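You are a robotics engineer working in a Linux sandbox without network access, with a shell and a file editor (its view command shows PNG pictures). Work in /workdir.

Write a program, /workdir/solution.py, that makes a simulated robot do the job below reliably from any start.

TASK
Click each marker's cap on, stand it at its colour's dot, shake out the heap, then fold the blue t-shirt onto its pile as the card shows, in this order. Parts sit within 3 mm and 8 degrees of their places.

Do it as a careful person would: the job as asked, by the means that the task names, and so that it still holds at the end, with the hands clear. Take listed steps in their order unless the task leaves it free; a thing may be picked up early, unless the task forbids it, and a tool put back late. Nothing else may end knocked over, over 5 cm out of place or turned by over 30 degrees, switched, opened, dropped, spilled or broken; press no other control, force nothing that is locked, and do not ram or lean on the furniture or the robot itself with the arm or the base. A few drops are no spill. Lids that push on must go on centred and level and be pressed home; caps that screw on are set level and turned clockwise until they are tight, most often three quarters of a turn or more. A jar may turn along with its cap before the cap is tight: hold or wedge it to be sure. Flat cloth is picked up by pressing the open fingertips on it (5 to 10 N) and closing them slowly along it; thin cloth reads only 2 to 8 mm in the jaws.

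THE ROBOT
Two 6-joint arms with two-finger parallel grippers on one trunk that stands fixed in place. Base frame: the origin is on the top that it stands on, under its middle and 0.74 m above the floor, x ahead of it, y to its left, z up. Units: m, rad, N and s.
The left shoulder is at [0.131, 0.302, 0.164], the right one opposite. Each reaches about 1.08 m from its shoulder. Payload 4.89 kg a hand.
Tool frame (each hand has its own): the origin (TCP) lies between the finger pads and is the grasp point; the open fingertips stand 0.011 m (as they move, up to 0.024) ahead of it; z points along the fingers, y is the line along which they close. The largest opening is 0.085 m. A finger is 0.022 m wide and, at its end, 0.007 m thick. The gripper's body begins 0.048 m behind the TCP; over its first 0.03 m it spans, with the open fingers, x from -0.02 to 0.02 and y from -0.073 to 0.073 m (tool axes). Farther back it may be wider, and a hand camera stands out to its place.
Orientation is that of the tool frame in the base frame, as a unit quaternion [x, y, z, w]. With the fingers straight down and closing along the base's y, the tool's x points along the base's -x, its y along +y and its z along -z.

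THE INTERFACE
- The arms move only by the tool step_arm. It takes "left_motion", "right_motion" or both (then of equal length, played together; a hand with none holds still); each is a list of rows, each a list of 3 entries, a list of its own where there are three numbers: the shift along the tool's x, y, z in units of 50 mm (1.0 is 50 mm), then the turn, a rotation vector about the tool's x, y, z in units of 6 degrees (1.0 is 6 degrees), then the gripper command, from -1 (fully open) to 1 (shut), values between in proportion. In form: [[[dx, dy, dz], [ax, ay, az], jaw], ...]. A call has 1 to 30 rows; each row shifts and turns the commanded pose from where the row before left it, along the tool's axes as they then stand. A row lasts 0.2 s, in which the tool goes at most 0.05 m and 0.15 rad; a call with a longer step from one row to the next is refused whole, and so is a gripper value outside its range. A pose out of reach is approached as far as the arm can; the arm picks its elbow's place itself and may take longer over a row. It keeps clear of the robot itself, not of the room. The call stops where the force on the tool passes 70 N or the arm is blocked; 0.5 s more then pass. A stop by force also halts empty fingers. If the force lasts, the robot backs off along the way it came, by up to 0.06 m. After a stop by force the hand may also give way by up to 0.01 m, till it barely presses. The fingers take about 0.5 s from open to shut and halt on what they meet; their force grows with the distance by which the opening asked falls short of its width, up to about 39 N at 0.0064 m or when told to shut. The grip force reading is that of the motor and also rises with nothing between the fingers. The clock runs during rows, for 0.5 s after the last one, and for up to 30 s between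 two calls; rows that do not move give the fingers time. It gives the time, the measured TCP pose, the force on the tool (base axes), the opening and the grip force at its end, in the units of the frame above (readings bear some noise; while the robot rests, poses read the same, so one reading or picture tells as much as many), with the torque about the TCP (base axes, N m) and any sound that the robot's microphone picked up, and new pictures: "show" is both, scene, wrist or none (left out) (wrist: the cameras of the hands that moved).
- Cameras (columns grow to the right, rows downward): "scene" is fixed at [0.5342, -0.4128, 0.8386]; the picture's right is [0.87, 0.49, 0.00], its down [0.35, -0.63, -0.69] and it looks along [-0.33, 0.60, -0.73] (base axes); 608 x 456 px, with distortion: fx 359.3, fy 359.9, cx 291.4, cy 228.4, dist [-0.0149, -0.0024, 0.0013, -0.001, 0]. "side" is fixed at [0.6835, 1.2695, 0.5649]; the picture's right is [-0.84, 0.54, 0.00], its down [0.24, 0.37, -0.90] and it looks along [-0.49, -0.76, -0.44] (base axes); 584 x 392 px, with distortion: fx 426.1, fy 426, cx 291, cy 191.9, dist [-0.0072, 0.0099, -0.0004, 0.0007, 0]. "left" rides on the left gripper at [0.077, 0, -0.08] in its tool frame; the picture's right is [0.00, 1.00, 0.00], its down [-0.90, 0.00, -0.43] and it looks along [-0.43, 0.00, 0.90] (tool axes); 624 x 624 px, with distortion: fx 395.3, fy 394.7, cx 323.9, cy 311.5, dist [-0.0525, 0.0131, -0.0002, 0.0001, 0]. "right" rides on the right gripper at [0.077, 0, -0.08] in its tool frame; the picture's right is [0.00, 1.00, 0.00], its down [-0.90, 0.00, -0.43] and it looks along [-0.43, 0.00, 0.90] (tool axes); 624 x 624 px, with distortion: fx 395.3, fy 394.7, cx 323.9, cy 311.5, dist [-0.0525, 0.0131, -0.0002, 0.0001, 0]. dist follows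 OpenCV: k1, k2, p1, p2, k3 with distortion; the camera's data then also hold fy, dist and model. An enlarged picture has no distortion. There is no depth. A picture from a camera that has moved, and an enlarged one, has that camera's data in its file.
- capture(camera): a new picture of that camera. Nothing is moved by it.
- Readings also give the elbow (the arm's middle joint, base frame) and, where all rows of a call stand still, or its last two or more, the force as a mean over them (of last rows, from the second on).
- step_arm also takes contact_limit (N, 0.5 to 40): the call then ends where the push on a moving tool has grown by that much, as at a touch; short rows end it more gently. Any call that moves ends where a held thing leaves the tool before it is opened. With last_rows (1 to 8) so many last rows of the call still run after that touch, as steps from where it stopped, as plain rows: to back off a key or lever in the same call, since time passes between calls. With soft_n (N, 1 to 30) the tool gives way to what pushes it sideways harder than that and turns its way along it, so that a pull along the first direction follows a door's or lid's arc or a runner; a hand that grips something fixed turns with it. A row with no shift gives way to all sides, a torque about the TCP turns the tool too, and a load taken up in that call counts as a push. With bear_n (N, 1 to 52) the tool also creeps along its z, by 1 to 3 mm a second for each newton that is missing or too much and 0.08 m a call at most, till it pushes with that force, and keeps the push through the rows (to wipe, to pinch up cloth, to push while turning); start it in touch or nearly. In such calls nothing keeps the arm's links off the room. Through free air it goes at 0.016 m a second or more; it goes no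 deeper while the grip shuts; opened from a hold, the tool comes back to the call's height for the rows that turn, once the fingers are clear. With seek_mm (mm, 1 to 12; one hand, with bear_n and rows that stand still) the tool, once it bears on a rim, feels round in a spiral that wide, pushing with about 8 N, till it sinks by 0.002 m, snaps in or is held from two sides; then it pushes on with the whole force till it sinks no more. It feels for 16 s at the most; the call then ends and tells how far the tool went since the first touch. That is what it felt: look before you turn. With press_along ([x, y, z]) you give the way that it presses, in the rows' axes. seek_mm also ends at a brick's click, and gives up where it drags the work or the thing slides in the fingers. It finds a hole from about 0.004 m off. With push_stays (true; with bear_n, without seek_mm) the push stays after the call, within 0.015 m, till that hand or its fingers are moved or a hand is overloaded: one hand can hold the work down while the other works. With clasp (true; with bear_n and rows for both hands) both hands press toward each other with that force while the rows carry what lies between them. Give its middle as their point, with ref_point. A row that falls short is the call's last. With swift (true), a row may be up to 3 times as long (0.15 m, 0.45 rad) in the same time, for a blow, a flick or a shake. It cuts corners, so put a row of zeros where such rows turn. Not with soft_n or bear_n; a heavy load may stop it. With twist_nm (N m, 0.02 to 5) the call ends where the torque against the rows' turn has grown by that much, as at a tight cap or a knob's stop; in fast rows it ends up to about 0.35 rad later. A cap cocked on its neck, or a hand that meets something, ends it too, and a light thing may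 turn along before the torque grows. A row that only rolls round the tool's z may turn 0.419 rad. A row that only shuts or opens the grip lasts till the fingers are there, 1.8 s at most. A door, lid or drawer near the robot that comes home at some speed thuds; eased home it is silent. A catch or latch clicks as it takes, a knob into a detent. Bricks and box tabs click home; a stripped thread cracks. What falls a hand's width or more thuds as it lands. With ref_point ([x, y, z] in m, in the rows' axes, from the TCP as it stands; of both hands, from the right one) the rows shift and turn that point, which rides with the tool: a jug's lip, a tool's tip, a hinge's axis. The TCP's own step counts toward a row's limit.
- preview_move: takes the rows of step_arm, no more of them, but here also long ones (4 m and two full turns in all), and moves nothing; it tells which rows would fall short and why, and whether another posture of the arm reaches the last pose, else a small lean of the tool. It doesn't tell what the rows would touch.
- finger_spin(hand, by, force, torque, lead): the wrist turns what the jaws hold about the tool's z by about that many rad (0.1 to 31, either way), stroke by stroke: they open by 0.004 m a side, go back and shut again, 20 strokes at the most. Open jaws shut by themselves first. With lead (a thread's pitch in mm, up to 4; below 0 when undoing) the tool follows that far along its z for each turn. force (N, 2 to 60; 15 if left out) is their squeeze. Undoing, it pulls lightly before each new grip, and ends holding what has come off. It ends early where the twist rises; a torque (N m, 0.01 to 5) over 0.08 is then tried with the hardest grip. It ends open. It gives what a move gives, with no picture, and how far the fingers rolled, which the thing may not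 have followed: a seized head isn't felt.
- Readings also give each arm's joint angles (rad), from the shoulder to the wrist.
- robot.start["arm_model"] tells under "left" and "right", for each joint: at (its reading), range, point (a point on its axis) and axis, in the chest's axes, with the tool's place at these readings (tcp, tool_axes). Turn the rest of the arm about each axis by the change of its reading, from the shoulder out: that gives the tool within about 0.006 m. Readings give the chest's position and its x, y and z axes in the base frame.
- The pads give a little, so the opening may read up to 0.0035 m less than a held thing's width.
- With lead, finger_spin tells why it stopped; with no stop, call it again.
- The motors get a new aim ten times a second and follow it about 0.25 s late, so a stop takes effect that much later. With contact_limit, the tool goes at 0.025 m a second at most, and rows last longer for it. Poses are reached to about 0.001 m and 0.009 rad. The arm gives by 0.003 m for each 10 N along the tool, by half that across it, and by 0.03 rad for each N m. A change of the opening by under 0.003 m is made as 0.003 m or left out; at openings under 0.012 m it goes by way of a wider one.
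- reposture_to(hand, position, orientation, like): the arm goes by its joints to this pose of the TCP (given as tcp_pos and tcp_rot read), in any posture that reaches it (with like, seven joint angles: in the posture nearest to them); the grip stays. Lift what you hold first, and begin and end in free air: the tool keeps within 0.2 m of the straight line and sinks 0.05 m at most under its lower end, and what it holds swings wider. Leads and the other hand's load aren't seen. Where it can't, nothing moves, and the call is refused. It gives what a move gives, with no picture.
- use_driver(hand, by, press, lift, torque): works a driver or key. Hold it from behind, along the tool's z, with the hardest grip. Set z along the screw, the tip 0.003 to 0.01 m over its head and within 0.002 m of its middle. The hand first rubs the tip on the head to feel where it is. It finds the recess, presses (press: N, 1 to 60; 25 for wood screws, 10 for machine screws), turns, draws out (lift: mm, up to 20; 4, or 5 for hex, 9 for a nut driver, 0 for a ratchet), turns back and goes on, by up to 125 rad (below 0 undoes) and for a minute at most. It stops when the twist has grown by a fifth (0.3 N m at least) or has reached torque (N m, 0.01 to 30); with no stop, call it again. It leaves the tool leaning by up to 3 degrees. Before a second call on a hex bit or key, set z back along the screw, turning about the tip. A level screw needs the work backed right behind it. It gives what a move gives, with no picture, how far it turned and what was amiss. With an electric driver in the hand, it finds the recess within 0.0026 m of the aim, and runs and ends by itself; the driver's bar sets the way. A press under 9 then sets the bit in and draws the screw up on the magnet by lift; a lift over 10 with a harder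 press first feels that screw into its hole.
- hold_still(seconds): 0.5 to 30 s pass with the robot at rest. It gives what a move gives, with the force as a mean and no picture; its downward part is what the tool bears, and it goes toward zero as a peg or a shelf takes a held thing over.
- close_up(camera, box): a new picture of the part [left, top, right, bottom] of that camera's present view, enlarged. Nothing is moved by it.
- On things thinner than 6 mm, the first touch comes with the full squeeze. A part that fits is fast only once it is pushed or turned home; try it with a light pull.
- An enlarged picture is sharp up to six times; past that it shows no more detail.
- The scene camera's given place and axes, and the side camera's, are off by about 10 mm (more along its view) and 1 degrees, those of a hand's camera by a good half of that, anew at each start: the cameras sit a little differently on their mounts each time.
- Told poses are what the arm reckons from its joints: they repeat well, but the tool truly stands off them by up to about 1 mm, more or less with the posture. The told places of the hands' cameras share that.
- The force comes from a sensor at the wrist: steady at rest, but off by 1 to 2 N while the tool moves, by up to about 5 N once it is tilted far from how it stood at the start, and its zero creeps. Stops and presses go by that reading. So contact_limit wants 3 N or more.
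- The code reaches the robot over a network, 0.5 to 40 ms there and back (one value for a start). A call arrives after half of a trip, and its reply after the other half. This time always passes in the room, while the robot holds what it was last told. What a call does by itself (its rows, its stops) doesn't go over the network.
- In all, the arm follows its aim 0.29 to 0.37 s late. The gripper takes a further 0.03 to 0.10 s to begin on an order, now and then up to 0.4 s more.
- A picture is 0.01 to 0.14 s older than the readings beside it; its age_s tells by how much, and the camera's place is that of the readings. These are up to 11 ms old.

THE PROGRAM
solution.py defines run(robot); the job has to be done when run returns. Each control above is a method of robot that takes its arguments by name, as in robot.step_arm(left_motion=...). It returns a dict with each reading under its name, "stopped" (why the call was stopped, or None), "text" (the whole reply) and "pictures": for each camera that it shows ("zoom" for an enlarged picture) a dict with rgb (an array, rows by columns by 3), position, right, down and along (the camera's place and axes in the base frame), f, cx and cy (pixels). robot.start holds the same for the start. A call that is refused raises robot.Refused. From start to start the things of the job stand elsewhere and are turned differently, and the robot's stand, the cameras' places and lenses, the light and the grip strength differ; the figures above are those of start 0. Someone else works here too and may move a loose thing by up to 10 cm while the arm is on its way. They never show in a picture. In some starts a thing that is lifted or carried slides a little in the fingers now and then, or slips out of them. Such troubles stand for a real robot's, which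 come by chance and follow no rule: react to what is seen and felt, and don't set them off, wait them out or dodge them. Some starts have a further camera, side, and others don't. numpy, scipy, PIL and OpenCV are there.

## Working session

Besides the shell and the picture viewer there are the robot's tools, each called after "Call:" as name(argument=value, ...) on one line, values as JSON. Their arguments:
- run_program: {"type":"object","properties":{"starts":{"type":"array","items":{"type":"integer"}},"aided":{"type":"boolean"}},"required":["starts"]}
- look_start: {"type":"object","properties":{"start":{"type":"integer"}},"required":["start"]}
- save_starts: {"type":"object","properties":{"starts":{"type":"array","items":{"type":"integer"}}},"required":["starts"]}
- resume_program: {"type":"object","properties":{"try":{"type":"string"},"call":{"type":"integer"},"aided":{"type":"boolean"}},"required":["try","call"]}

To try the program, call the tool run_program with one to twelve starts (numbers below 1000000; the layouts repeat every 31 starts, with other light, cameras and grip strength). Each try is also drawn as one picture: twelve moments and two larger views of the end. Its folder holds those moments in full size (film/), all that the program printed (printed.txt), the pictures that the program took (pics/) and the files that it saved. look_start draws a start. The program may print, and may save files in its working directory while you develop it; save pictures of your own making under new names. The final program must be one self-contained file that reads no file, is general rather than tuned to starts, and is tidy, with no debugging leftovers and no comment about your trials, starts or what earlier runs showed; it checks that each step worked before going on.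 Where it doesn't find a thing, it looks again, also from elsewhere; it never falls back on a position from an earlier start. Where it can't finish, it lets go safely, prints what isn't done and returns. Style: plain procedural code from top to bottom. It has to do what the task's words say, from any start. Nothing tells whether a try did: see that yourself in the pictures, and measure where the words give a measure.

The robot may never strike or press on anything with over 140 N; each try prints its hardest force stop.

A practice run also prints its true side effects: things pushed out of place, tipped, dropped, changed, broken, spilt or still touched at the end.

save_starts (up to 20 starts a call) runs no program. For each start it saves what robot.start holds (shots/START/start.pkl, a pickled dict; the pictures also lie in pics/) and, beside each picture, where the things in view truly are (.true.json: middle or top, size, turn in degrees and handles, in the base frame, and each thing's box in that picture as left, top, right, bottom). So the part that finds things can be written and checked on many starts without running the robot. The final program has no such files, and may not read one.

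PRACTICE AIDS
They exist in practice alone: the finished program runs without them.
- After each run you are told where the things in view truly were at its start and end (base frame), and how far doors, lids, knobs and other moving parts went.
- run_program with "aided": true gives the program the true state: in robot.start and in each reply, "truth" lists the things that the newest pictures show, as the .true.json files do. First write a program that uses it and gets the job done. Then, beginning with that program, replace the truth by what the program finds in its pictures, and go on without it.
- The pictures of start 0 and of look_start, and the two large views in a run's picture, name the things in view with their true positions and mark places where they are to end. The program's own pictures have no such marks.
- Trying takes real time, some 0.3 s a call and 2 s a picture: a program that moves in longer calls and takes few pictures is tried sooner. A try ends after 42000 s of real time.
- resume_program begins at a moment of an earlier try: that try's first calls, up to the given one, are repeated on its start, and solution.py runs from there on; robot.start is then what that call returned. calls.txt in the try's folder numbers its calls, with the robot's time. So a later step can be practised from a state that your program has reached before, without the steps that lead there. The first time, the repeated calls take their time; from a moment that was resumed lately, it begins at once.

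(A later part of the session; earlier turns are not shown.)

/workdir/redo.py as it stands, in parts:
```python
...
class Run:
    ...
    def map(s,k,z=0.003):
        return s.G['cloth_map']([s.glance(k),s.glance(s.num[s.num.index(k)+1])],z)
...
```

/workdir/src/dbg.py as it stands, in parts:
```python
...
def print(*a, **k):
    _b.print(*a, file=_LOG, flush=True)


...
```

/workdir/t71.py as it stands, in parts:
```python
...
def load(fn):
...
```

View /workdir/tmp/a.png

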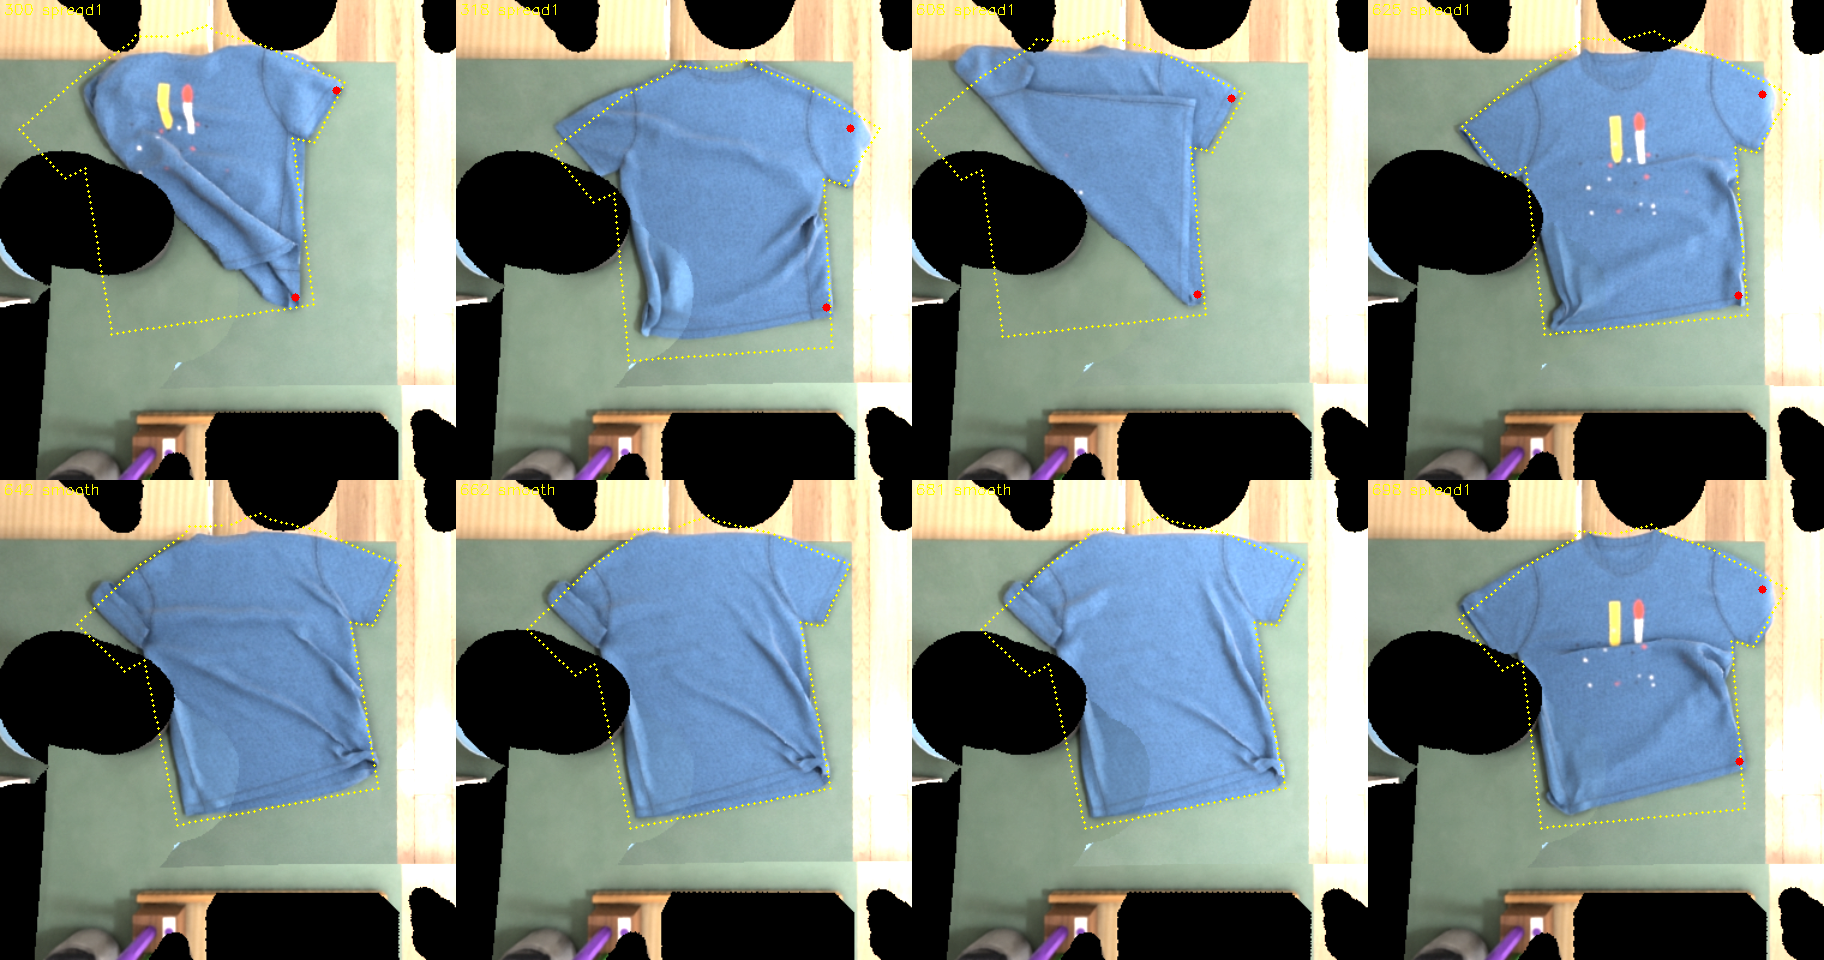

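```bash
cd /workdir && python redo.py 084_start270 2>&1 | cut -c1-250; K=1.0 N=5 python maps.py 084_start270; awk '$1>300' runs/084_start270/calls.txt | awk '{printf "%s:%s%s ", $1,$2,($4=="capture"?"*":"")}' | cut -c1-3000
```

```text
shift [-0.   0.1  0. ] best [0.349 0.4   1.85 ]
== 358 [ 0.155  0.351 89.249] share 0.00 widest 0.157 shoulder y 0.787
!! call 15 (8 rows) close {('right', 'gaps'): (0.004, 4)} {'left': [-0.03, 0.68, 0.1], 'right': [0.17, 0.35, 0.1]}
   spread [ 0.15   0.356 88.259] [1] ok
   shake_out [-0.202  0.978  0.   ] [] ok
   shake_out [0.565 0.823 0.   ] [] ok
== 378 [  0.324   0.374 100.005] share 0.85 widest 0.021 shoulder y 0.832
   smooth [  0.324   0.374 100.005] [] ok
!! call 53 (8 rows) close {('right', 'gaps'): (0.004, 4)} {'left': [-0.02, 0.66, 0.1], 'right': [0.17, 0.35, 0.1]}
   spread [ 0.321  0.376 99.035] [1] ok
!! call 66 (8 rows) close {('right', 'gaps'): (0.004, 4)} {'left': [-0.02, 0.66, 0.1], 'right': [0.17, 0.35, 0.1]}
   spread [  0.335   0.365 100.838] [-1] ok
== 391 [ 0.319  0.375 98.759] share 0.90 widest 0.018 shoulder y 0.831
   smooth [ 0.319  0.375 98.759] [] ok
!! call 78 (8 rows) close {('right', 'gaps'): (0.004, 4)} {'left': [-0.02, 0.66, 0.1], 'right': [0.17, 0.35, 0.1]}
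   spread [ 0.318  0.376 98.53 ] [1] ok
!! call 91 (8 rows) close {('right', 'gaps'): (0.004, 4)} {'left': [-0.02, 0.66, 0.1], 'right': [0.17, 0.35, 0.1]}
   spread [ 0.32   0.367 98.199] [-1] ok
== 398 [ 0.32   0.375 98.829] share 0.91 widest 0.018 shoulder y 0.831
   smooth [ 0.32   0.375 98.829] [] ok
!! call 103 (8 rows) close {('right', 'gaps'): (0.004, 4)} {'left': [-0.02, 0.66, 0.1], 'right': [0.17, 0.35, 0.1]}
   spread [ 0.32   0.375 98.729] [1] ok
!! call 116 (8 rows) close {('right', 'gaps'): (0.004, 4)} {'left': [-0.02, 0.66, 0.1], 'right': [0.17, 0.35, 0.1]}
   spread [ 0.321  0.367 98.327] [-1] ok
== 403 [ 0.32   0.375 98.795] share 0.90 widest 0.018 shoulder y 0.831
   smooth [ 0.32   0.375 98.795] [] ok
!! call 128 (8 rows) close {('right', 'gaps'): (0.004, 4)} {'left': [-0.02, 0.66, 0.1], 'right': [0.17, 0.35, 0.1]}
   spread [ 0.32   0.375 98.749] [1] ok
!! call 141 (8 rows) close {('right', 'gaps'): (0.004, 4)} {'left': [-0.02, 0.66, 0.1], 'right': [0.17, 0.35, 0.1]}
   spread [ 0.323  0.367 98.602] [-1] ok
== 419 [  0.328   0.392 103.8  ] share 0.00 widest 0.020 shoulder y 0.853
!! call 153 (8 rows) close {('right', 'gaps'): (0.004, 4)} {'left': [-0.02, 0.66, 0.1], 'right': [0.17, 0.35, 0.1]}
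   spread [  0.333   0.396 104.86 ] [1] ok
!! call 166 (8 rows) close {('right', 'gaps'): (0.004, 4)} {'left': [-0.02, 0.66, 0.1], 'right': [0.17, 0.35, 0.1]}
   spread [  0.316   0.381 100.755] [-1] ok
   shake_out [-0.687  0.725  0.   ] [] ok
== 435 [  0.337   0.378 101.43 ] share 0.98 widest 0.015 shoulder y 0.837
   fold [  0.337   0.378 101.43 ] [] ok
   smooth [  0.337   0.378 101.43 ] [] ok
!! call 196 (8 rows) close {('right', 'gaps'): (0.004, 4)} {'left': [-0.02, 0.66, 0.1], 'right': [0.17, 0.35, 0.1]}
   spread [  0.34    0.383 101.445] [1] ok
== 446 [  0.337   0.378 101.388] share 0.97 widest 0.014 shoulder y 0.837
   fold [  0.337   0.378 101.388] [] ok
   smooth [  0.337   0.378 101.388] [] ok
!! call 217 (8 rows) close {('right', 'gaps'): (0.004, 4)} {'left': [-0.02, 0.66, 0.1], 'right': [0.17, 0.35, 0.1]}
   spread [  0.341   0.382 101.566] [1] ok
== 451 [  0.337   0.378 101.352] share 0.97 widest 0.014 shoulder y 0.837
   fold [  0.337   0.378 101.352] [] ok
   smooth [  0.337   0.378 101.352] [] ok
!! call 238 (8 rows) close {('right', 'gaps'): (0.004, 4)} {'left': [-0.02, 0.66, 0.1], 'right': [0.17, 0.35, 0.1]}
   spread [  0.34    0.383 101.502] [1] ok
== 479 [ 0.218  0.346 98.546] share 0.60 widest 0.202 shoulder y 0.802
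!! call 253 (8 rows) close {('right', 'gaps'): (0.004, 4)} {'left': [-0.03, 0.68, 0.1], 'right': [0.17, 0.35, 0.1]}
   spread [ 0.198  0.347 96.425] [1] ok
   spread [ 0.156  0.348 84.742] [-1] STUCK the shirt's corner isn't where it should be ['spread', 'hem_hold', 'corner_at'] ('right', array([0.162, 0.361, 0.077]))
   shake_out [0.443 0.895 0.   ] [] ok
== 498 [  0.318   0.364 101.001] share 0.00 widest 0.038 shoulder y 0.823
!! call 274 (8 rows) close {('right', 'gaps'): (0.004, 4)} {'left': [-0.02, 0.66, 0.1], 'right': [0.17, 0.35, 0.1]}
   spread [ 0.317  0.336 98.855] [1] ok
!! call 287 (8 rows) close {('right', 'gaps'): (0.004, 4)} {'left': [-0.02, 0.66, 0.1], 'right': [0.17, 0.35, 0.1]}
   spread [ 0.276  0.33  92.942] [-1] ok
   shake_out [-0.582  0.811  0.   ] [] ok
== 514 [  0.341   0.392 104.707] share 0.96 widest 0.018 shoulder y 0.854
   fold [  0.341   0.392 104.707] [] ok
   smooth [  0.341   0.392 104.707] [] ok
!! call 317 (8 rows) close {('right', 'gaps'): (0.004, 4)} {'left': [-0.02, 0.66, 0.1], 'right': [0.17, 0.35, 0.1]}
   spread [  0.35    0.396 106.124] [1] ok
== 523 [  0.341   0.392 104.816] share 0.96 widest 0.018 shoulder y 0.854
   fold [  0.341   0.392 104.816] [] ok
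   smooth [  0.341   0.392 104.816] [] ok
!! call 338 (8 rows) close {('right', 'gaps'): (0.004, 4)} {'left': [-0.02, 0.66, 0.1], 'right': [0.17, 0.35, 0.1]}
   spread [  0.349   0.395 106.009] [1] ok
== 528 [  0.339   0.391 104.349] share 0.96 widest 0.016 shoulder y 0.853
   fold [  0.339   0.391 104.349] [] ok
   smooth [  0.339   0.391 104.349] [] ok
!! call 359 (8 rows) close {('right', 'gaps'): (0.004, 4)} {'left': [-0.02, 0.66, 0.1], 'right': [0.17, 0.35, 0.1]}
   spread [  0.351   0.395 106.104] [1] ok
== 543 [  0.341   0.38  100.604] share 0.00 widest 0.013 shoulder y 0.839
!! call 371 (8 rows) close {('right', 'gaps'): (0.004, 4)} {'left': [-0.02, 0.66, 0.1], 'right': [0.17, 0.35, 0.1]}
   spread [  0.376   0.383 105.485] [1] ok
!! call 384 (8 rows) close {('right', 'gaps'): (0.004, 4)} {'left': [-0.02, 0.66, 0.1], 'right': [0.17, 0.35, 0.1]}
   spread [ 0.331  0.374 98.914] [-1] ok
   shake_out [-0.664  0.746  0.   ] [] ok
== 559 [  0.345   0.401 107.556] share 0.90 widest 0.024 shoulder y 0.865
   smooth [  0.345   0.401 107.556] [] ok
!! call 405 (8 rows) close {('right', 'gaps'): (0.004, 4)} {'left': [-0.02, 0.66, 0.1], 'right': [0.17, 0.35, 0.1]}
   spread [  0.352   0.407 108.659] [1] ok
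!! call 418 (8 rows) close {('right', 'gaps'): (0.004, 4)} {'left': [-0.02, 0.66, 0.1], 'right': [0.17, 0.35, 0.1]}
   spread [  0.321   0.391 101.525] [-1] ok
== 573 [  0.354   0.397 109.273] share 0.62 widest 0.173 shoulder y 0.861
!! call 430 (8 rows) close {('right', 'gaps'): (0.004, 4)} {'left': [-0.03, 0.67, 0.1], 'right': [0.17, 0.35, 0.1]}
   spread [  0.348   0.403 108.457] [1] ok
   shake_out [0.246 0.968 0.   ] [] ok
   shake_out [0.246 0.968 0.   ] [] ok
== 585 [  0.28    0.37  109.539] share 0.39 widest 0.255 shoulder y 0.834
301:608.4 302:609.7 303:612.4 304:616.2 305:619.1 306:621.0 307:626.2 308:628.4 309:635.1 310:636.2 311:639.3 312:639.3* 313:642.4 314:644.7 315:644.7* 316:649.1 317:653.3 318:655.8 319:658.2 320:659.5 321:660.8 322:662.1 323:664.8 324:668.9 325:671.1 326:673.6 327:680.3 328:681.4 329:683.7 330:687.6 331:687.6* 332:690.6 333:692.9 334:692.9* 335:698.2 336:700.3 337:701.8 338:703.1 339:704.4 340:705.5 341:707.0 342:711.3 343:711.3* 344:714.2 345:716.5 346:716.5* 347:719.8 348:721.5 349:724.4 350:724.4* 351:727.4 352:729.7 353:729.7* 354:733.0 355:733.0* 356:736.0 357:738.3 358:738.3* 359:743.4 360:744.9 361:746.1 362:747.4 363:749.7 364:752.7 365:754.1 366:756.5 367:763.2 368:765.5 369:769.4 370:769.4* 371:772.3 372:774.6 373:774.6* 374:780.4 375:782.8 376:784.1 377:785.4 378:787.9 379:791.0 380:792.3 381:794.9 382:801.6 383:803.9 384:807.8 385:807.8* 386:811.7 387:814.0 388:814.0* 389:818.8 390:820.8 391:822.5 392:825.1 393:827.0 394:830.9 395:830.9* 396:834.1 397:836.4 398:836.4* 399:840.0 400:840.0* 401:843.0 402:845.3 403:845.3* 404:848.9 405:851.2 406:852.7 407:854.0 408:855.3 409:858.0 410:862.9 411:865.9 412:869.7 413:869.7* 414:874.3 415:877.0 416:877.0* 417:881.8 418:883.5 419:884.7 420:887.0 421:891.5 422:894.5 423:896.5 424:902.7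 425:904.6 426:908.5 427:908.5* 428:911.5 429:913.8 430:913.8* 431:918.0 432:921.4 433:923.9 434:925.4 435:926.7 436:928.0 437:934.9 438:938.1 439:940.4 440:942.7 441:949.4 442:950.5 443:952.8 444:956.7 445:956.7* 446:959.8 447:962.1 448:962.1* 449:968.0 450:970.4 451:971.7 452:973.0 453:979.5 454:982.4 455:985.5 456:987.8 457:994.5 458:996.8 459:1000.7 460:1000.7* 461:1003.6 462:1005.9 463:1005.9* 464:1011.9 465:1014.0 466:1015.7 467:1019.6 468:1019.6* 469:1022.6 470:1024.9 471:1024.9* 472:1028.1 473:1028.1* 474:1031.0 475:1033.3 476:1033.3* 477:1038.3 478:1039.8 479:1041.1 480:1042.4 481:1044.5 482:1047.4 483:1048.7 484:1050.9 485:1057.7 486:1060.0 487:1063.9 488:1063.9* 489:1066.9 490:1069.2 491:1069.2* 492:1074.5 493:1077.0 494:1078.3 495:1079.5 496:1081.8 497:1084.3 498:1085.6 499:1087.9 500:1094.6 501:1097.0 502:1100.9 503:1100.9* 504:1104.8 505:1107.1 506:1107.1* 507:1112.9 508:1115.0 509:1116.5 510:1117.8 511:1119.0 512:1125.7 513:1131.0 514:1133.4 515:1136.8 516:1136.8* 517:1139.8 518:1142.1 519:1142.1* 520:1146.9 521:1149.3 522:1150.6 523:1151.9 524:1158.6 525:1163.9 526:1166.0 527:1168.7 528:1168.7* 529:1171.7 530:1174.0 531:1174.0* 532:1176.2 533:1176.2* 534:1183.0 535:1185.5 536:1188.0 537:1189.3 538:1190.6 539:1191.8 540:1194.7 541:1201.2 542:1201.2* 543:1201.3* 544:1210.2 545:1212.8 546:1214.9 547:1220.5 548:1222.6 549:1229.3 550:1230.4 551:1232.1 552:1235.2 553:1240.2 554:1243.6 555:1246.3 556:1253.8 557:1258.1 558:1263.2 559:1263.2* 560:1264.7 561:1264.7* 562:1266.4 563:1266.4* 564:1268.3 565:1268.3* 566:1271.2 567:1273.3 568:1273.3* 569:1275.5 570:1275.5* 571:1280.2 572:1283.2 573:1284.3 574:1288.8 575:1289.9 576:1291.2 577:1294.9 578:1294.9* 579:1297.0 580:1297.0* 581:1298.5 582:1298.5* 583:12
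```

View /workdir/tmp/a.png

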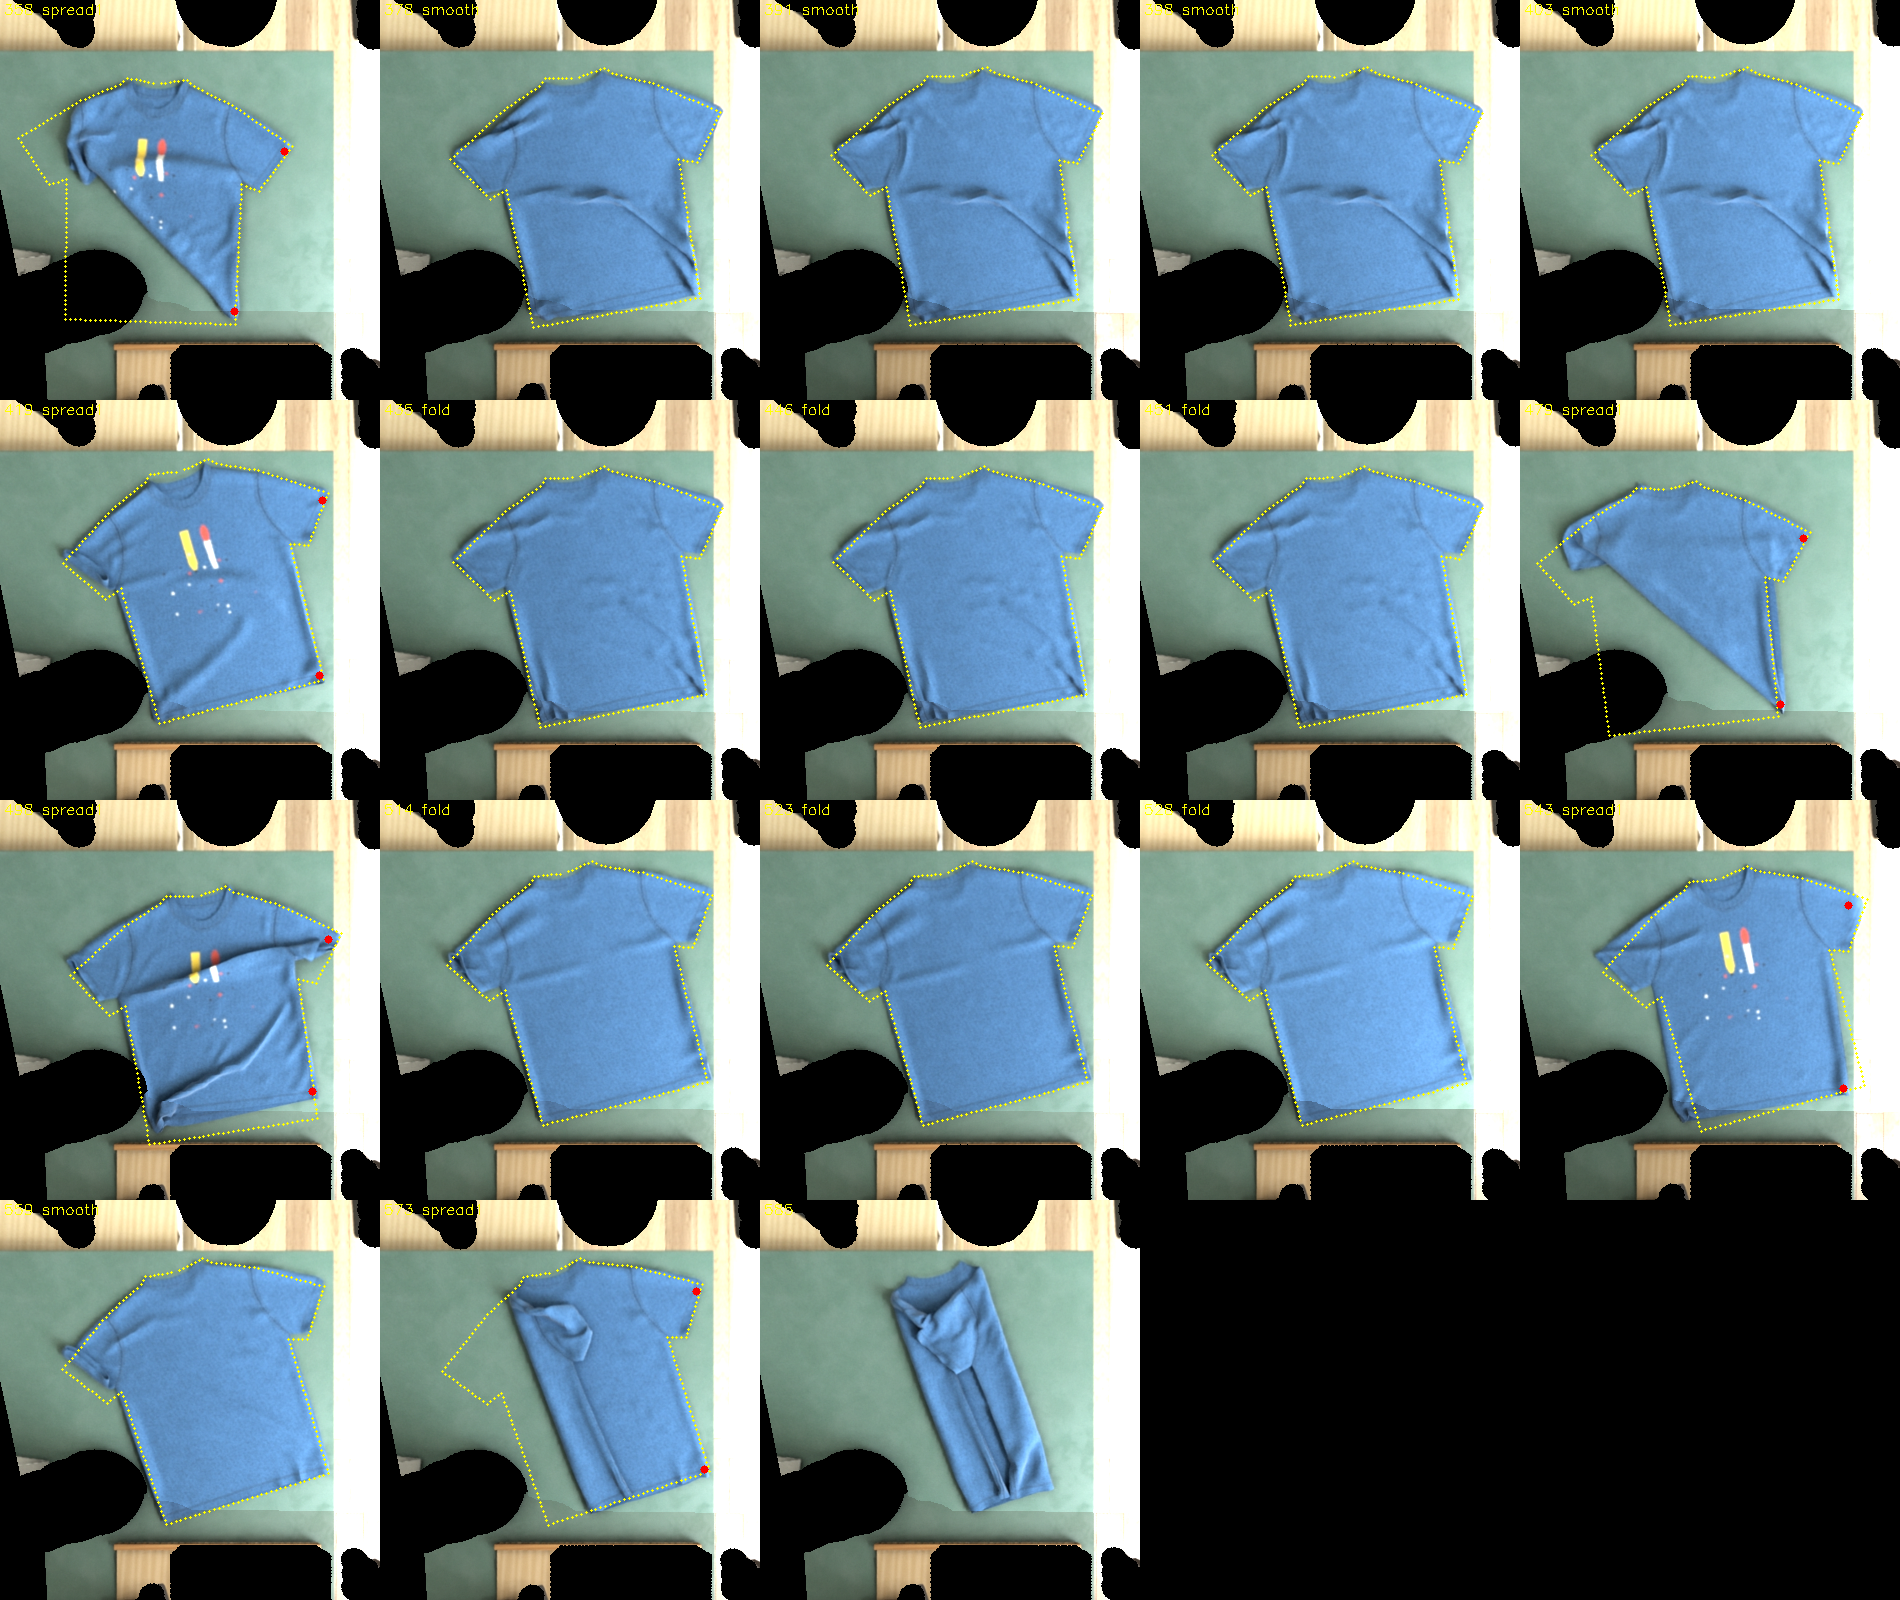

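View /workdir/runs/084_start270/film.png

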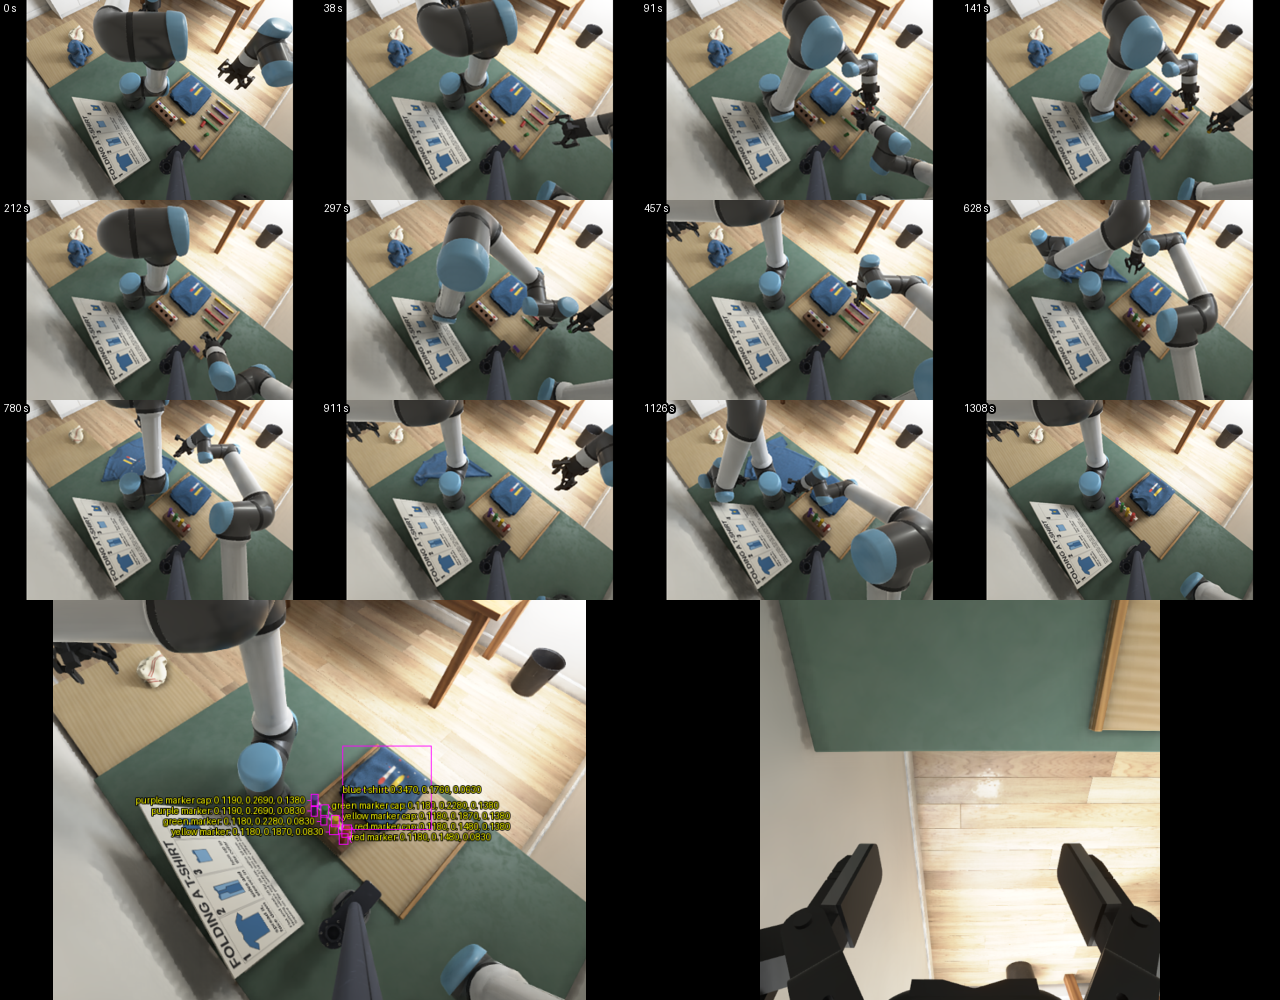

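```bash
cd /workdir && grep -h "blocked" runs/*/log.txt | cut -c1-260 | sort | uniq -c | sort -rn | head -20; grep -l "blocked" runs/*/log.txt | tr '\n' ' '; cat > t90.py <<'EOF'
from redo import *
np.set_printoptions(precision=3,suppress=True,linewidth=200)
r=Run('084_start270'); G=r.G; S=G['S']; r.fake.thick=0.003
def stop(*a): raise Done
def press(poses,*a):
    for h,(p,R) in poses.items():
        roll,margin,c=G['arm'](h,p,R); print(h,p,R[:,2],R[:,0],'gaps',G['gaps'](margin,c)); 
        if h=='left': print(c[[0,2,3,10,11,12,13,17,22,23,26,27,28,29,34]])
    raise Done
G['press']=press
for k in (435,514,559):
    m=r.map(k); lie=G['flatness'](m)[0]
    try: G['fold_side'](m,lie,-1)
    except Done: pass
EOF
python t90.py
```

```text
      2 Setback: a move was stopped: stopped in row 7 (right hand): the arm was blocked (arm near the robot's body); the commanded pose is now the measured one.
      1 stopped: stopped in row 2 (left hand): the arm was blocked (arm near the robot's body); the commanded pose is now the measured one
      1 Setback: a move was stopped: stopped in row 8 (left hand): the arm was blocked (arm near the robot's body); the commanded pose is now the measured one.
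      1 Setback: a move was stopped: stopped in row 6 (right hand): the arm was blocked (arm near the robot's body); the commanded pose is now the measured one.
      1 STUCK a move was stopped: stopped in row 8 (left hand): the arm was blocked (arm near the robot's body); the commanded pose is now the measured one ['spread', 'lay', 'go', 'play'] 623.3
      1 STUCK a move was stopped: stopped in row 7 (right hand): the arm was blocked (arm near the robot's body); the commanded pose is now the measured one ['fold', 'fold_side', 'pinch', 'approach', 'play'] 717.6
      1 STUCK a move was stopped: stopped in row 7 (right hand): the arm was blocked (arm near the robot's body); the commanded pose is now the measured one ['fold', 'fold_side', 'pinch', 'approach', 'play'] 697.6
      1 STUCK a move was stopped: stopped in row 6 (right hand): the arm was blocked (arm near the robot's body); the commanded pose is now the measured one ['spread', 'lay', 'go', 'play'] 647.2
      1 STUCK a move was stopped: stopped in row 11 (left hand): the arm was blocked (arm near the other arm); the commanded pose is now the measured one ['job', 'fold_shirt', 'lay_open', 'spread', 'follow', 'go', 'play']
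runs/015_start32/log.txt runs/068_start14/log.txt runs/077_start71/log.txt runs/077_start78/log.txt runs/078_start88/log.txt right [0.177 0.364 0.026] [-0.261  0.427 -0.866] [-0.452  0.739  0.5  ] gaps 0.006855870100113848
left [0.012 0.655 0.022] [ 0.846 -0.051 -0.53 ] [ 0.529 -0.032  0.848] gaps 0.021235011434323797
[[ 0.084  0.48   0.164]
 [ 0.114  0.553  0.164]
 [ 0.123  0.555  0.13 ]
 [ 0.014  0.547  0.59 ]
 [ 0.01   0.526  0.57 ]
 [ 0.044  0.599  0.552]
 [-0.02   0.458  0.58 ]
 [-0.096  0.488  0.426]
 [-0.191  0.526  0.234]
 [-0.193  0.521  0.234]
 [-0.146  0.637  0.234]
 [-0.155  0.651  0.213]
 [-0.177  0.66   0.177]
 [-0.214  0.668  0.163]
 [-0.057  0.659  0.065]]
right [0.183 0.36  0.024] [-0.577  0.409 -0.707] [-0.577  0.409  0.707] gaps 0.0037361189937752948
left [0.011 0.658 0.024] [ 0.664 -0.244 -0.707] [ 0.664 -0.244  0.707] gaps 0.03837794000823279
[[ 0.096  0.474  0.164]
 [ 0.138  0.54   0.164]
 [ 0.144  0.543  0.129]
 [ 0.078  0.528  0.597]
 [ 0.069  0.51   0.577]
 [ 0.114  0.576  0.559]
 [ 0.027  0.447  0.587]
 [-0.057  0.502  0.444]
 [-0.161  0.569  0.265]
 [-0.164  0.565  0.265]
 [-0.096  0.67   0.265]
 [-0.105  0.688  0.248]
 [-0.131  0.705  0.218]
 [-0.167  0.723  0.213]
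 [-0.044  0.678  0.082]]
right [0.187 0.361 0.024] [-0.597  0.379 -0.707] [-0.597  0.379  0.707] gaps 0.00646435006135667
left [0.013 0.665 0.024] [ 0.675 -0.211 -0.707] [ 0.675 -0.211  0.707] gaps 0.03837794000823279
[[ 0.095  0.475  0.164]
 [ 0.138  0.54   0.164]
 [ 0.144  0.543  0.129]
 [ 0.078  0.527  0.597]
 [ 0.069  0.509  0.577]
 [ 0.114  0.576  0.559]
 [ 0.028  0.447  0.587]
 [-0.056  0.501  0.444]
 [-0.16   0.568  0.265]
 [-0.163  0.564  0.265]
 [-0.095  0.668  0.265]
 [-0.105  0.687  0.248]
 [-0.131  0.704  0.218]
 [-0.167  0.721  0.213]
 [-0.042  0.682  0.082]]
```

```bash
cd /workdir && python - <<'EOF'
import glob,json,cv2,numpy as np
ims=[]
for n in range(31):
    for c in ('scene','side'):
        f=glob.glob(f'shots/{n}/pics/*{c}.png')
        if not f: continue
        d=json.load(open(f[0][:-3]+'json')); T=json.load(open(f[0][:-3]+'true.json'))['things']
        print(n,c,np.round(d['position'],2).tolist(),[t for t in T if 'card' in t['name']])
EOF
```

```text
0 scene [0.53, -0.41, 0.84] []
0 side [0.68, 1.27, 0.56] []
1 scene [0.43, -0.43, 0.85] []
1 side [1.19, -0.52, 0.73] []
2 scene [-0.1, 0.04, 0.83] []
2 side [0.98, -0.33, 0.48] []
3 scene [-0.11, 0.05, 0.83] []
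3 side [1.44, 1.77, 0.66] []
4 scene [0.54, 1.26, 0.88] []
4 side [0.96, -0.28, 0.52] []
5 scene [0.8, -0.52, 1.23] []
5 side [0.91, -0.5, 0.45] []
6 scene [0.87, 0.99, 0.82] []
6 side [0.91, -0.37, 0.6] []
7 scene [0.72, -0.41, 0.75] []
7 side [1.05, 1.47, 0.58] []
8 scene [-0.08, 0.28, 1.21] []
8 side [0.91, -0.38, 0.35] []
9 scene [1.13, -0.36, 0.94] []
9 side [0.96, -0.31, 0.36] []
10 scene [-0.2, -0.17, 0.93] []
10 side [0.92, -0.33, 0.42] []
11 scene [-0.22, -0.07, 0.98] []
11 side [1.28, 3.06, 1.09] []
12 scene [-0.11, 0.04, 0.83] []
12 side [0.94, 1.61, 0.66] []
13 scene [0.55, 0.97, 0.97] []
13 side [0.91, -0.54, 0.47] []
14 scene [0.42, -0.35, 1.06] []
14 side [0.79, -0.57, 0.59] []
15 scene [1.27, 1.57, 1.11] []
15 side [0.89, -0.5, 0.44] []
16 scene [0.48, -0.45, 0.94] []
16 side [0.55, -0.02, 1.57] []
17 scene [0.88, 1.34, 1.6] []
17 side [0.95, -0.31, 0.62] []
18 scene [-0.11, 0.04, 0.82] []
18 side [1.03, 1.08, 0.46] []
19 scene [0.21, -0.23, 0.99] []
19 side [1.1, 2.42, 1.09] []
20 scene [0.91, -0.35, 1.21] []
20 side [0.85, 1.21, 0.48] []
21 scene [0.75, 0.94, 0.86] []
21 side [0.79, -0.6, 0.48] []
22 scene [1.2, 1.61, 1.27] []
22 side [0.3, -0.28, 0.96] []
23 scene [-0.09, -0.21, 0.99] []
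23 side [0.87, -0.41, 0.42] []
24 scene [-0.11, 0.05, 0.83] []
24 side [1.07, -0.29, 0.38] []
25 scene [0.82, -0.45, 0.81] []
25 side [0.86, 1.44, 0.69] []
26 scene [0.86, -0.23, 0.78] []
26 side [0.91, 1.87, 1.19] []
27 scene [0.14, -0.22, 0.98] []
27 side [0.78, -0.4, 0.45] []
28 scene [0.62, -0.32, 0.94] []
28 side [0.9, -0.45, 0.43] []
29 scene [0.6, -0.44, 1.33] []
29 side [0.95, -0.45, 0.4] []
30 scene [0.65, -0.4, 0.8] []
30 side [0.56, 1.64, 0.73] []
```

```bash
cd /workdir && python - <<'EOF'
import glob,json,cv2,numpy as np
ims=[]
for n,c in [(11,'scene'),(8,'scene'),(19,'scene'),(27,'scene'),(22,'side'),(16,'side')]:
    f=glob.glob(f'shots/{n}/pics/*{c}.png')[0]; im=cv2.imread(f); print(n,c,im.shape)
    o=np.zeros((520,680,3),np.uint8); o[:min(520,im.shape[0]),:min(680,im.shape[1])]=im[:520,:680]; ims.append(o)
cv2.imwrite('tmp/a.png',np.vstack([np.hstack(ims[:3]),np.hstack(ims[3:])]))
EOF
```

```text
11 scene (456, 608, 3)
8 scene (456, 608, 3)
19 scene (456, 608, 3)
27 scene (456, 608, 3)
22 side (392, 584, 3)
16 side (392, 584, 3)
```

View /workdir/tmp/a.png

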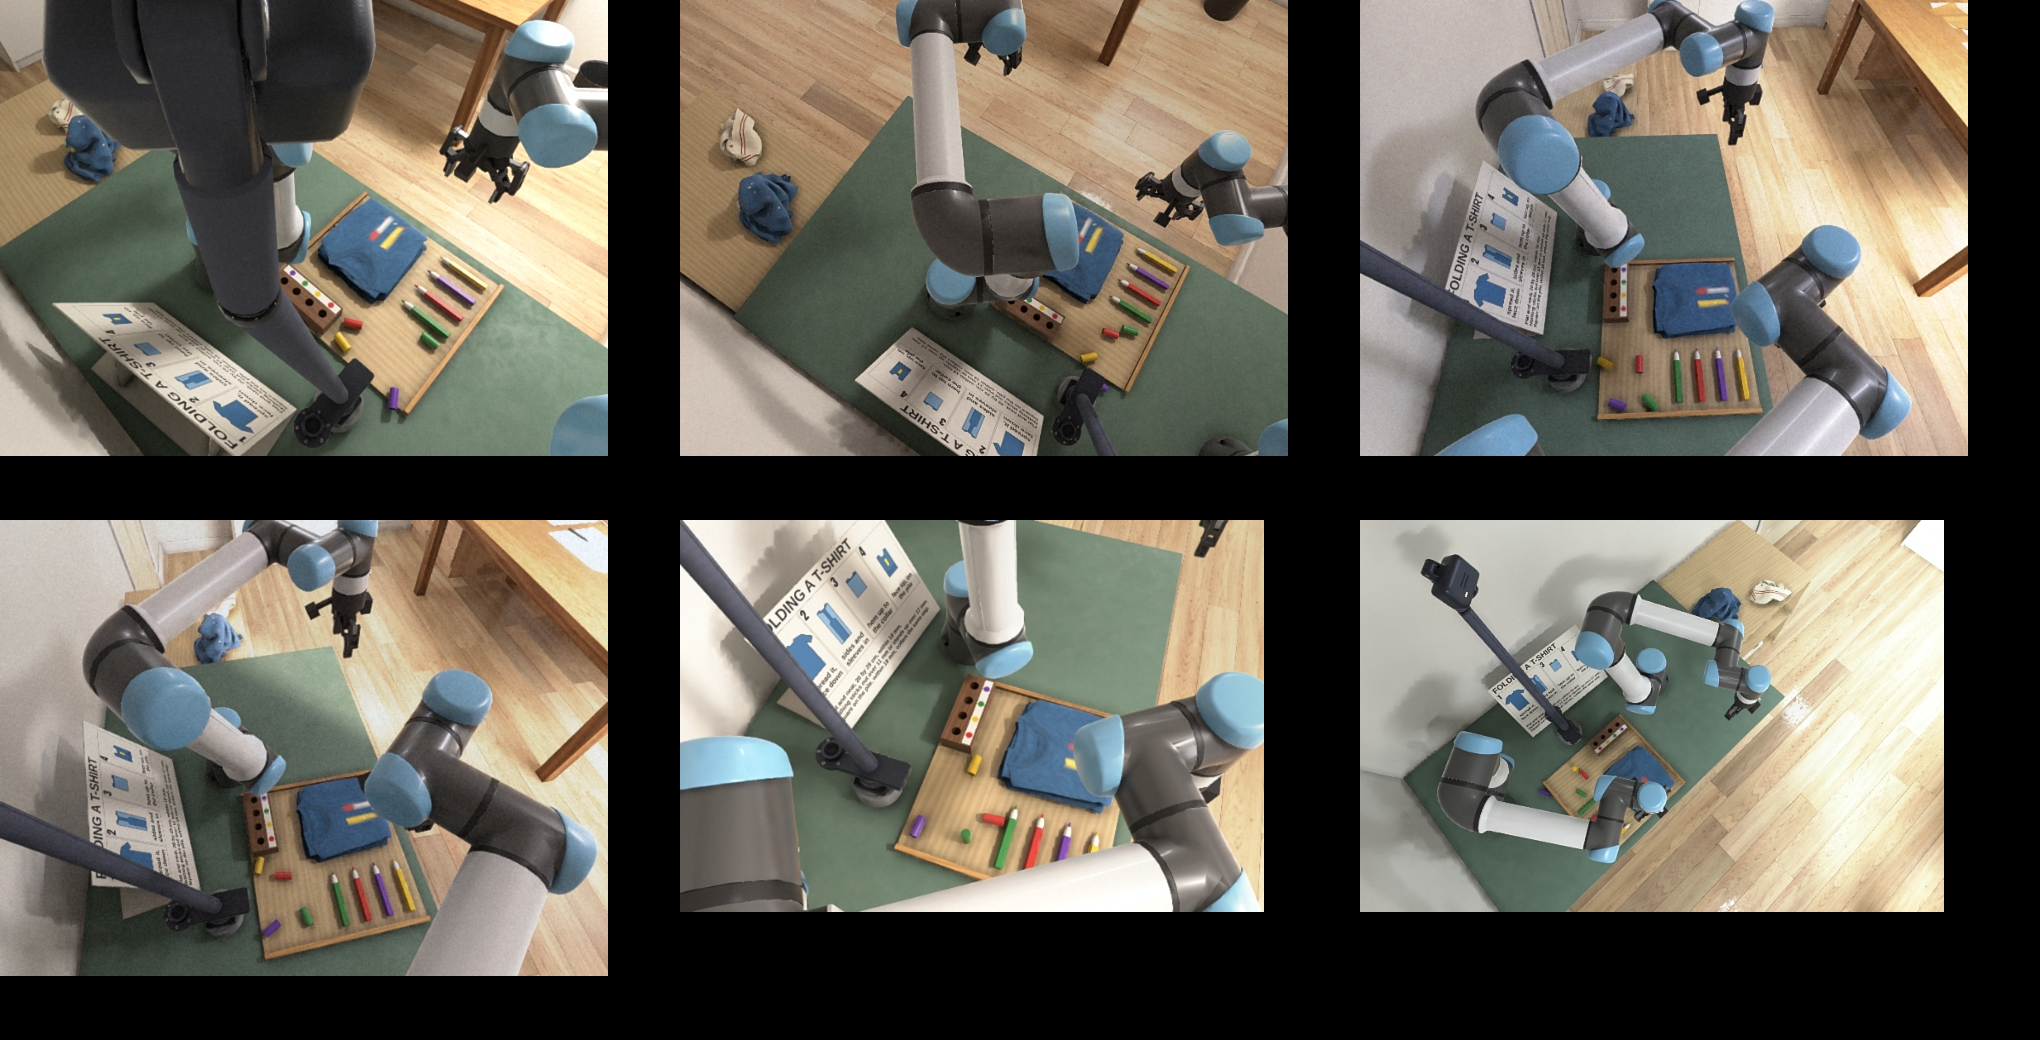

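```bash
cd /workdir && python - <<'EOF'
import glob,json,cv2,numpy as np
np.set_printoptions(precision=3,suppress=True)
def ray(n,c,px):
    d=json.load(open(glob.glob(f'shots/{n}/pics/*{c}.json')[0]))
    K=np.array([[d['f'],0,d['cx']],[0,d['fy'],d['cy']],[0,0,1]]); u=cv2.undistortPoints(np.array([[px]],float),K,np.array(d['dist'])).ravel()
    w=u[0]*np.array(d['right'])+u[1]*np.array(d['down'])+d['along']; return np.array(d['position'])-[0,0.1*(n!=16),0],w/np.linalg.norm(w)
for name,obs in dict(topfar=[(11,'scene',(54,303)),(8,'scene',(175,379)),(19,'scene',(123,161)),(27,'scene',(84,201))],
  botfar=[(11,'scene',(155,303)),(8,'scene',(233,327)),(19,'scene',(198,208)),(27,'scene',(173,237)),(22,'side',(261,91))],
  topnear=[(11,'scene',(235,456)),(27,'scene',(91,366)),(16,'side',(128,163))],botnear=[(11,'scene',(296,408)),(8,'scene',(363,415)),(19,'scene',(184,333)),(16,'side',(174,218))]).items():
    R=[ray(*o) for o in obs]; A=sum(np.eye(3)-np.outer(w,w) for p,w in R); b=sum((np.eye(3)-np.outer(w,w))@p for p,w in R); x=np.linalg.solve(A,b)
    print(name,x,np.array([np.linalg.norm(np.cross(x-p,w)) for p,w in R]))
EOF
```

```text
topfar [-0.251  0.372  0.277] [0.03  0.012 0.043 0.013]
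botfar [-0.088  0.393  0.009] [0.04  0.037 0.051 0.005 0.055]
topnear [-0.198 -0.079  0.333] [0.024 0.034 0.027]
botnear [-0.067 -0.054  0.098] [0.017 0.036 0.037 0.069]
```

```bash
cd /workdir && cat > t91.py <<'EOF'
import glob,json,cv2,numpy as np,sys
np.set_printoptions(precision=3,suppress=True)
off={**{n:(0,0.1) for n in (4,8,9,10,11,19,22,23,26,27)},**{n:(0.05,0.05) for n in (2,3,12,24)},**{n:(0,-0.1) for n in (13,14,21,25)},29:(0,-0.05)}
ims=[]
def proj(d,P):
    A=np.array([d['right'],d['down'],d['along']]); q=(P-d['position'])@A.T; return q[:,:2]/q[:,2:]*d['f']+[d['cx'],d['cy']]
for n in [4,8,9,10,11,19,22,23,26,27,2,3,12,24,13,14,0,1]:
  for c in ('scene','side'):
    f=glob.glob(f'shots/{n}/pics/*{c}.png')[0]; d=json.load(open(f[:-3]+'json')); im=cv2.imread(f)
    P=np.array([(-0.085,0.385,0),(-0.24,0.385,0.27),(-0.24,-0.035,0.27),(-0.085,-0.035,0)])+[*off.get(n,(0,0)),0]
    q=proj(d,P); cv2.polylines(im,[q.astype(np.int32)],True,(0,0,255),1)
    m=q.mean(0); h=max(np.ptp(q,axis=0))*0.7
    M=np.array([[1,0,-(m[0]-h)],[0,1,-(m[1]-h)]])*210/(2*h); o=cv2.warpAffine(im,M,(210,210)); cv2.putText(o,str(n),(3,14),0,0.5,(0,255,255),1); ims.append(o)
cv2.imwrite('tmp/a.png',np.vstack([np.hstack(ims[i:i+9]) for i in range(0,36,9)]))
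EOF
python t91.py
```

```text
(no output)
```

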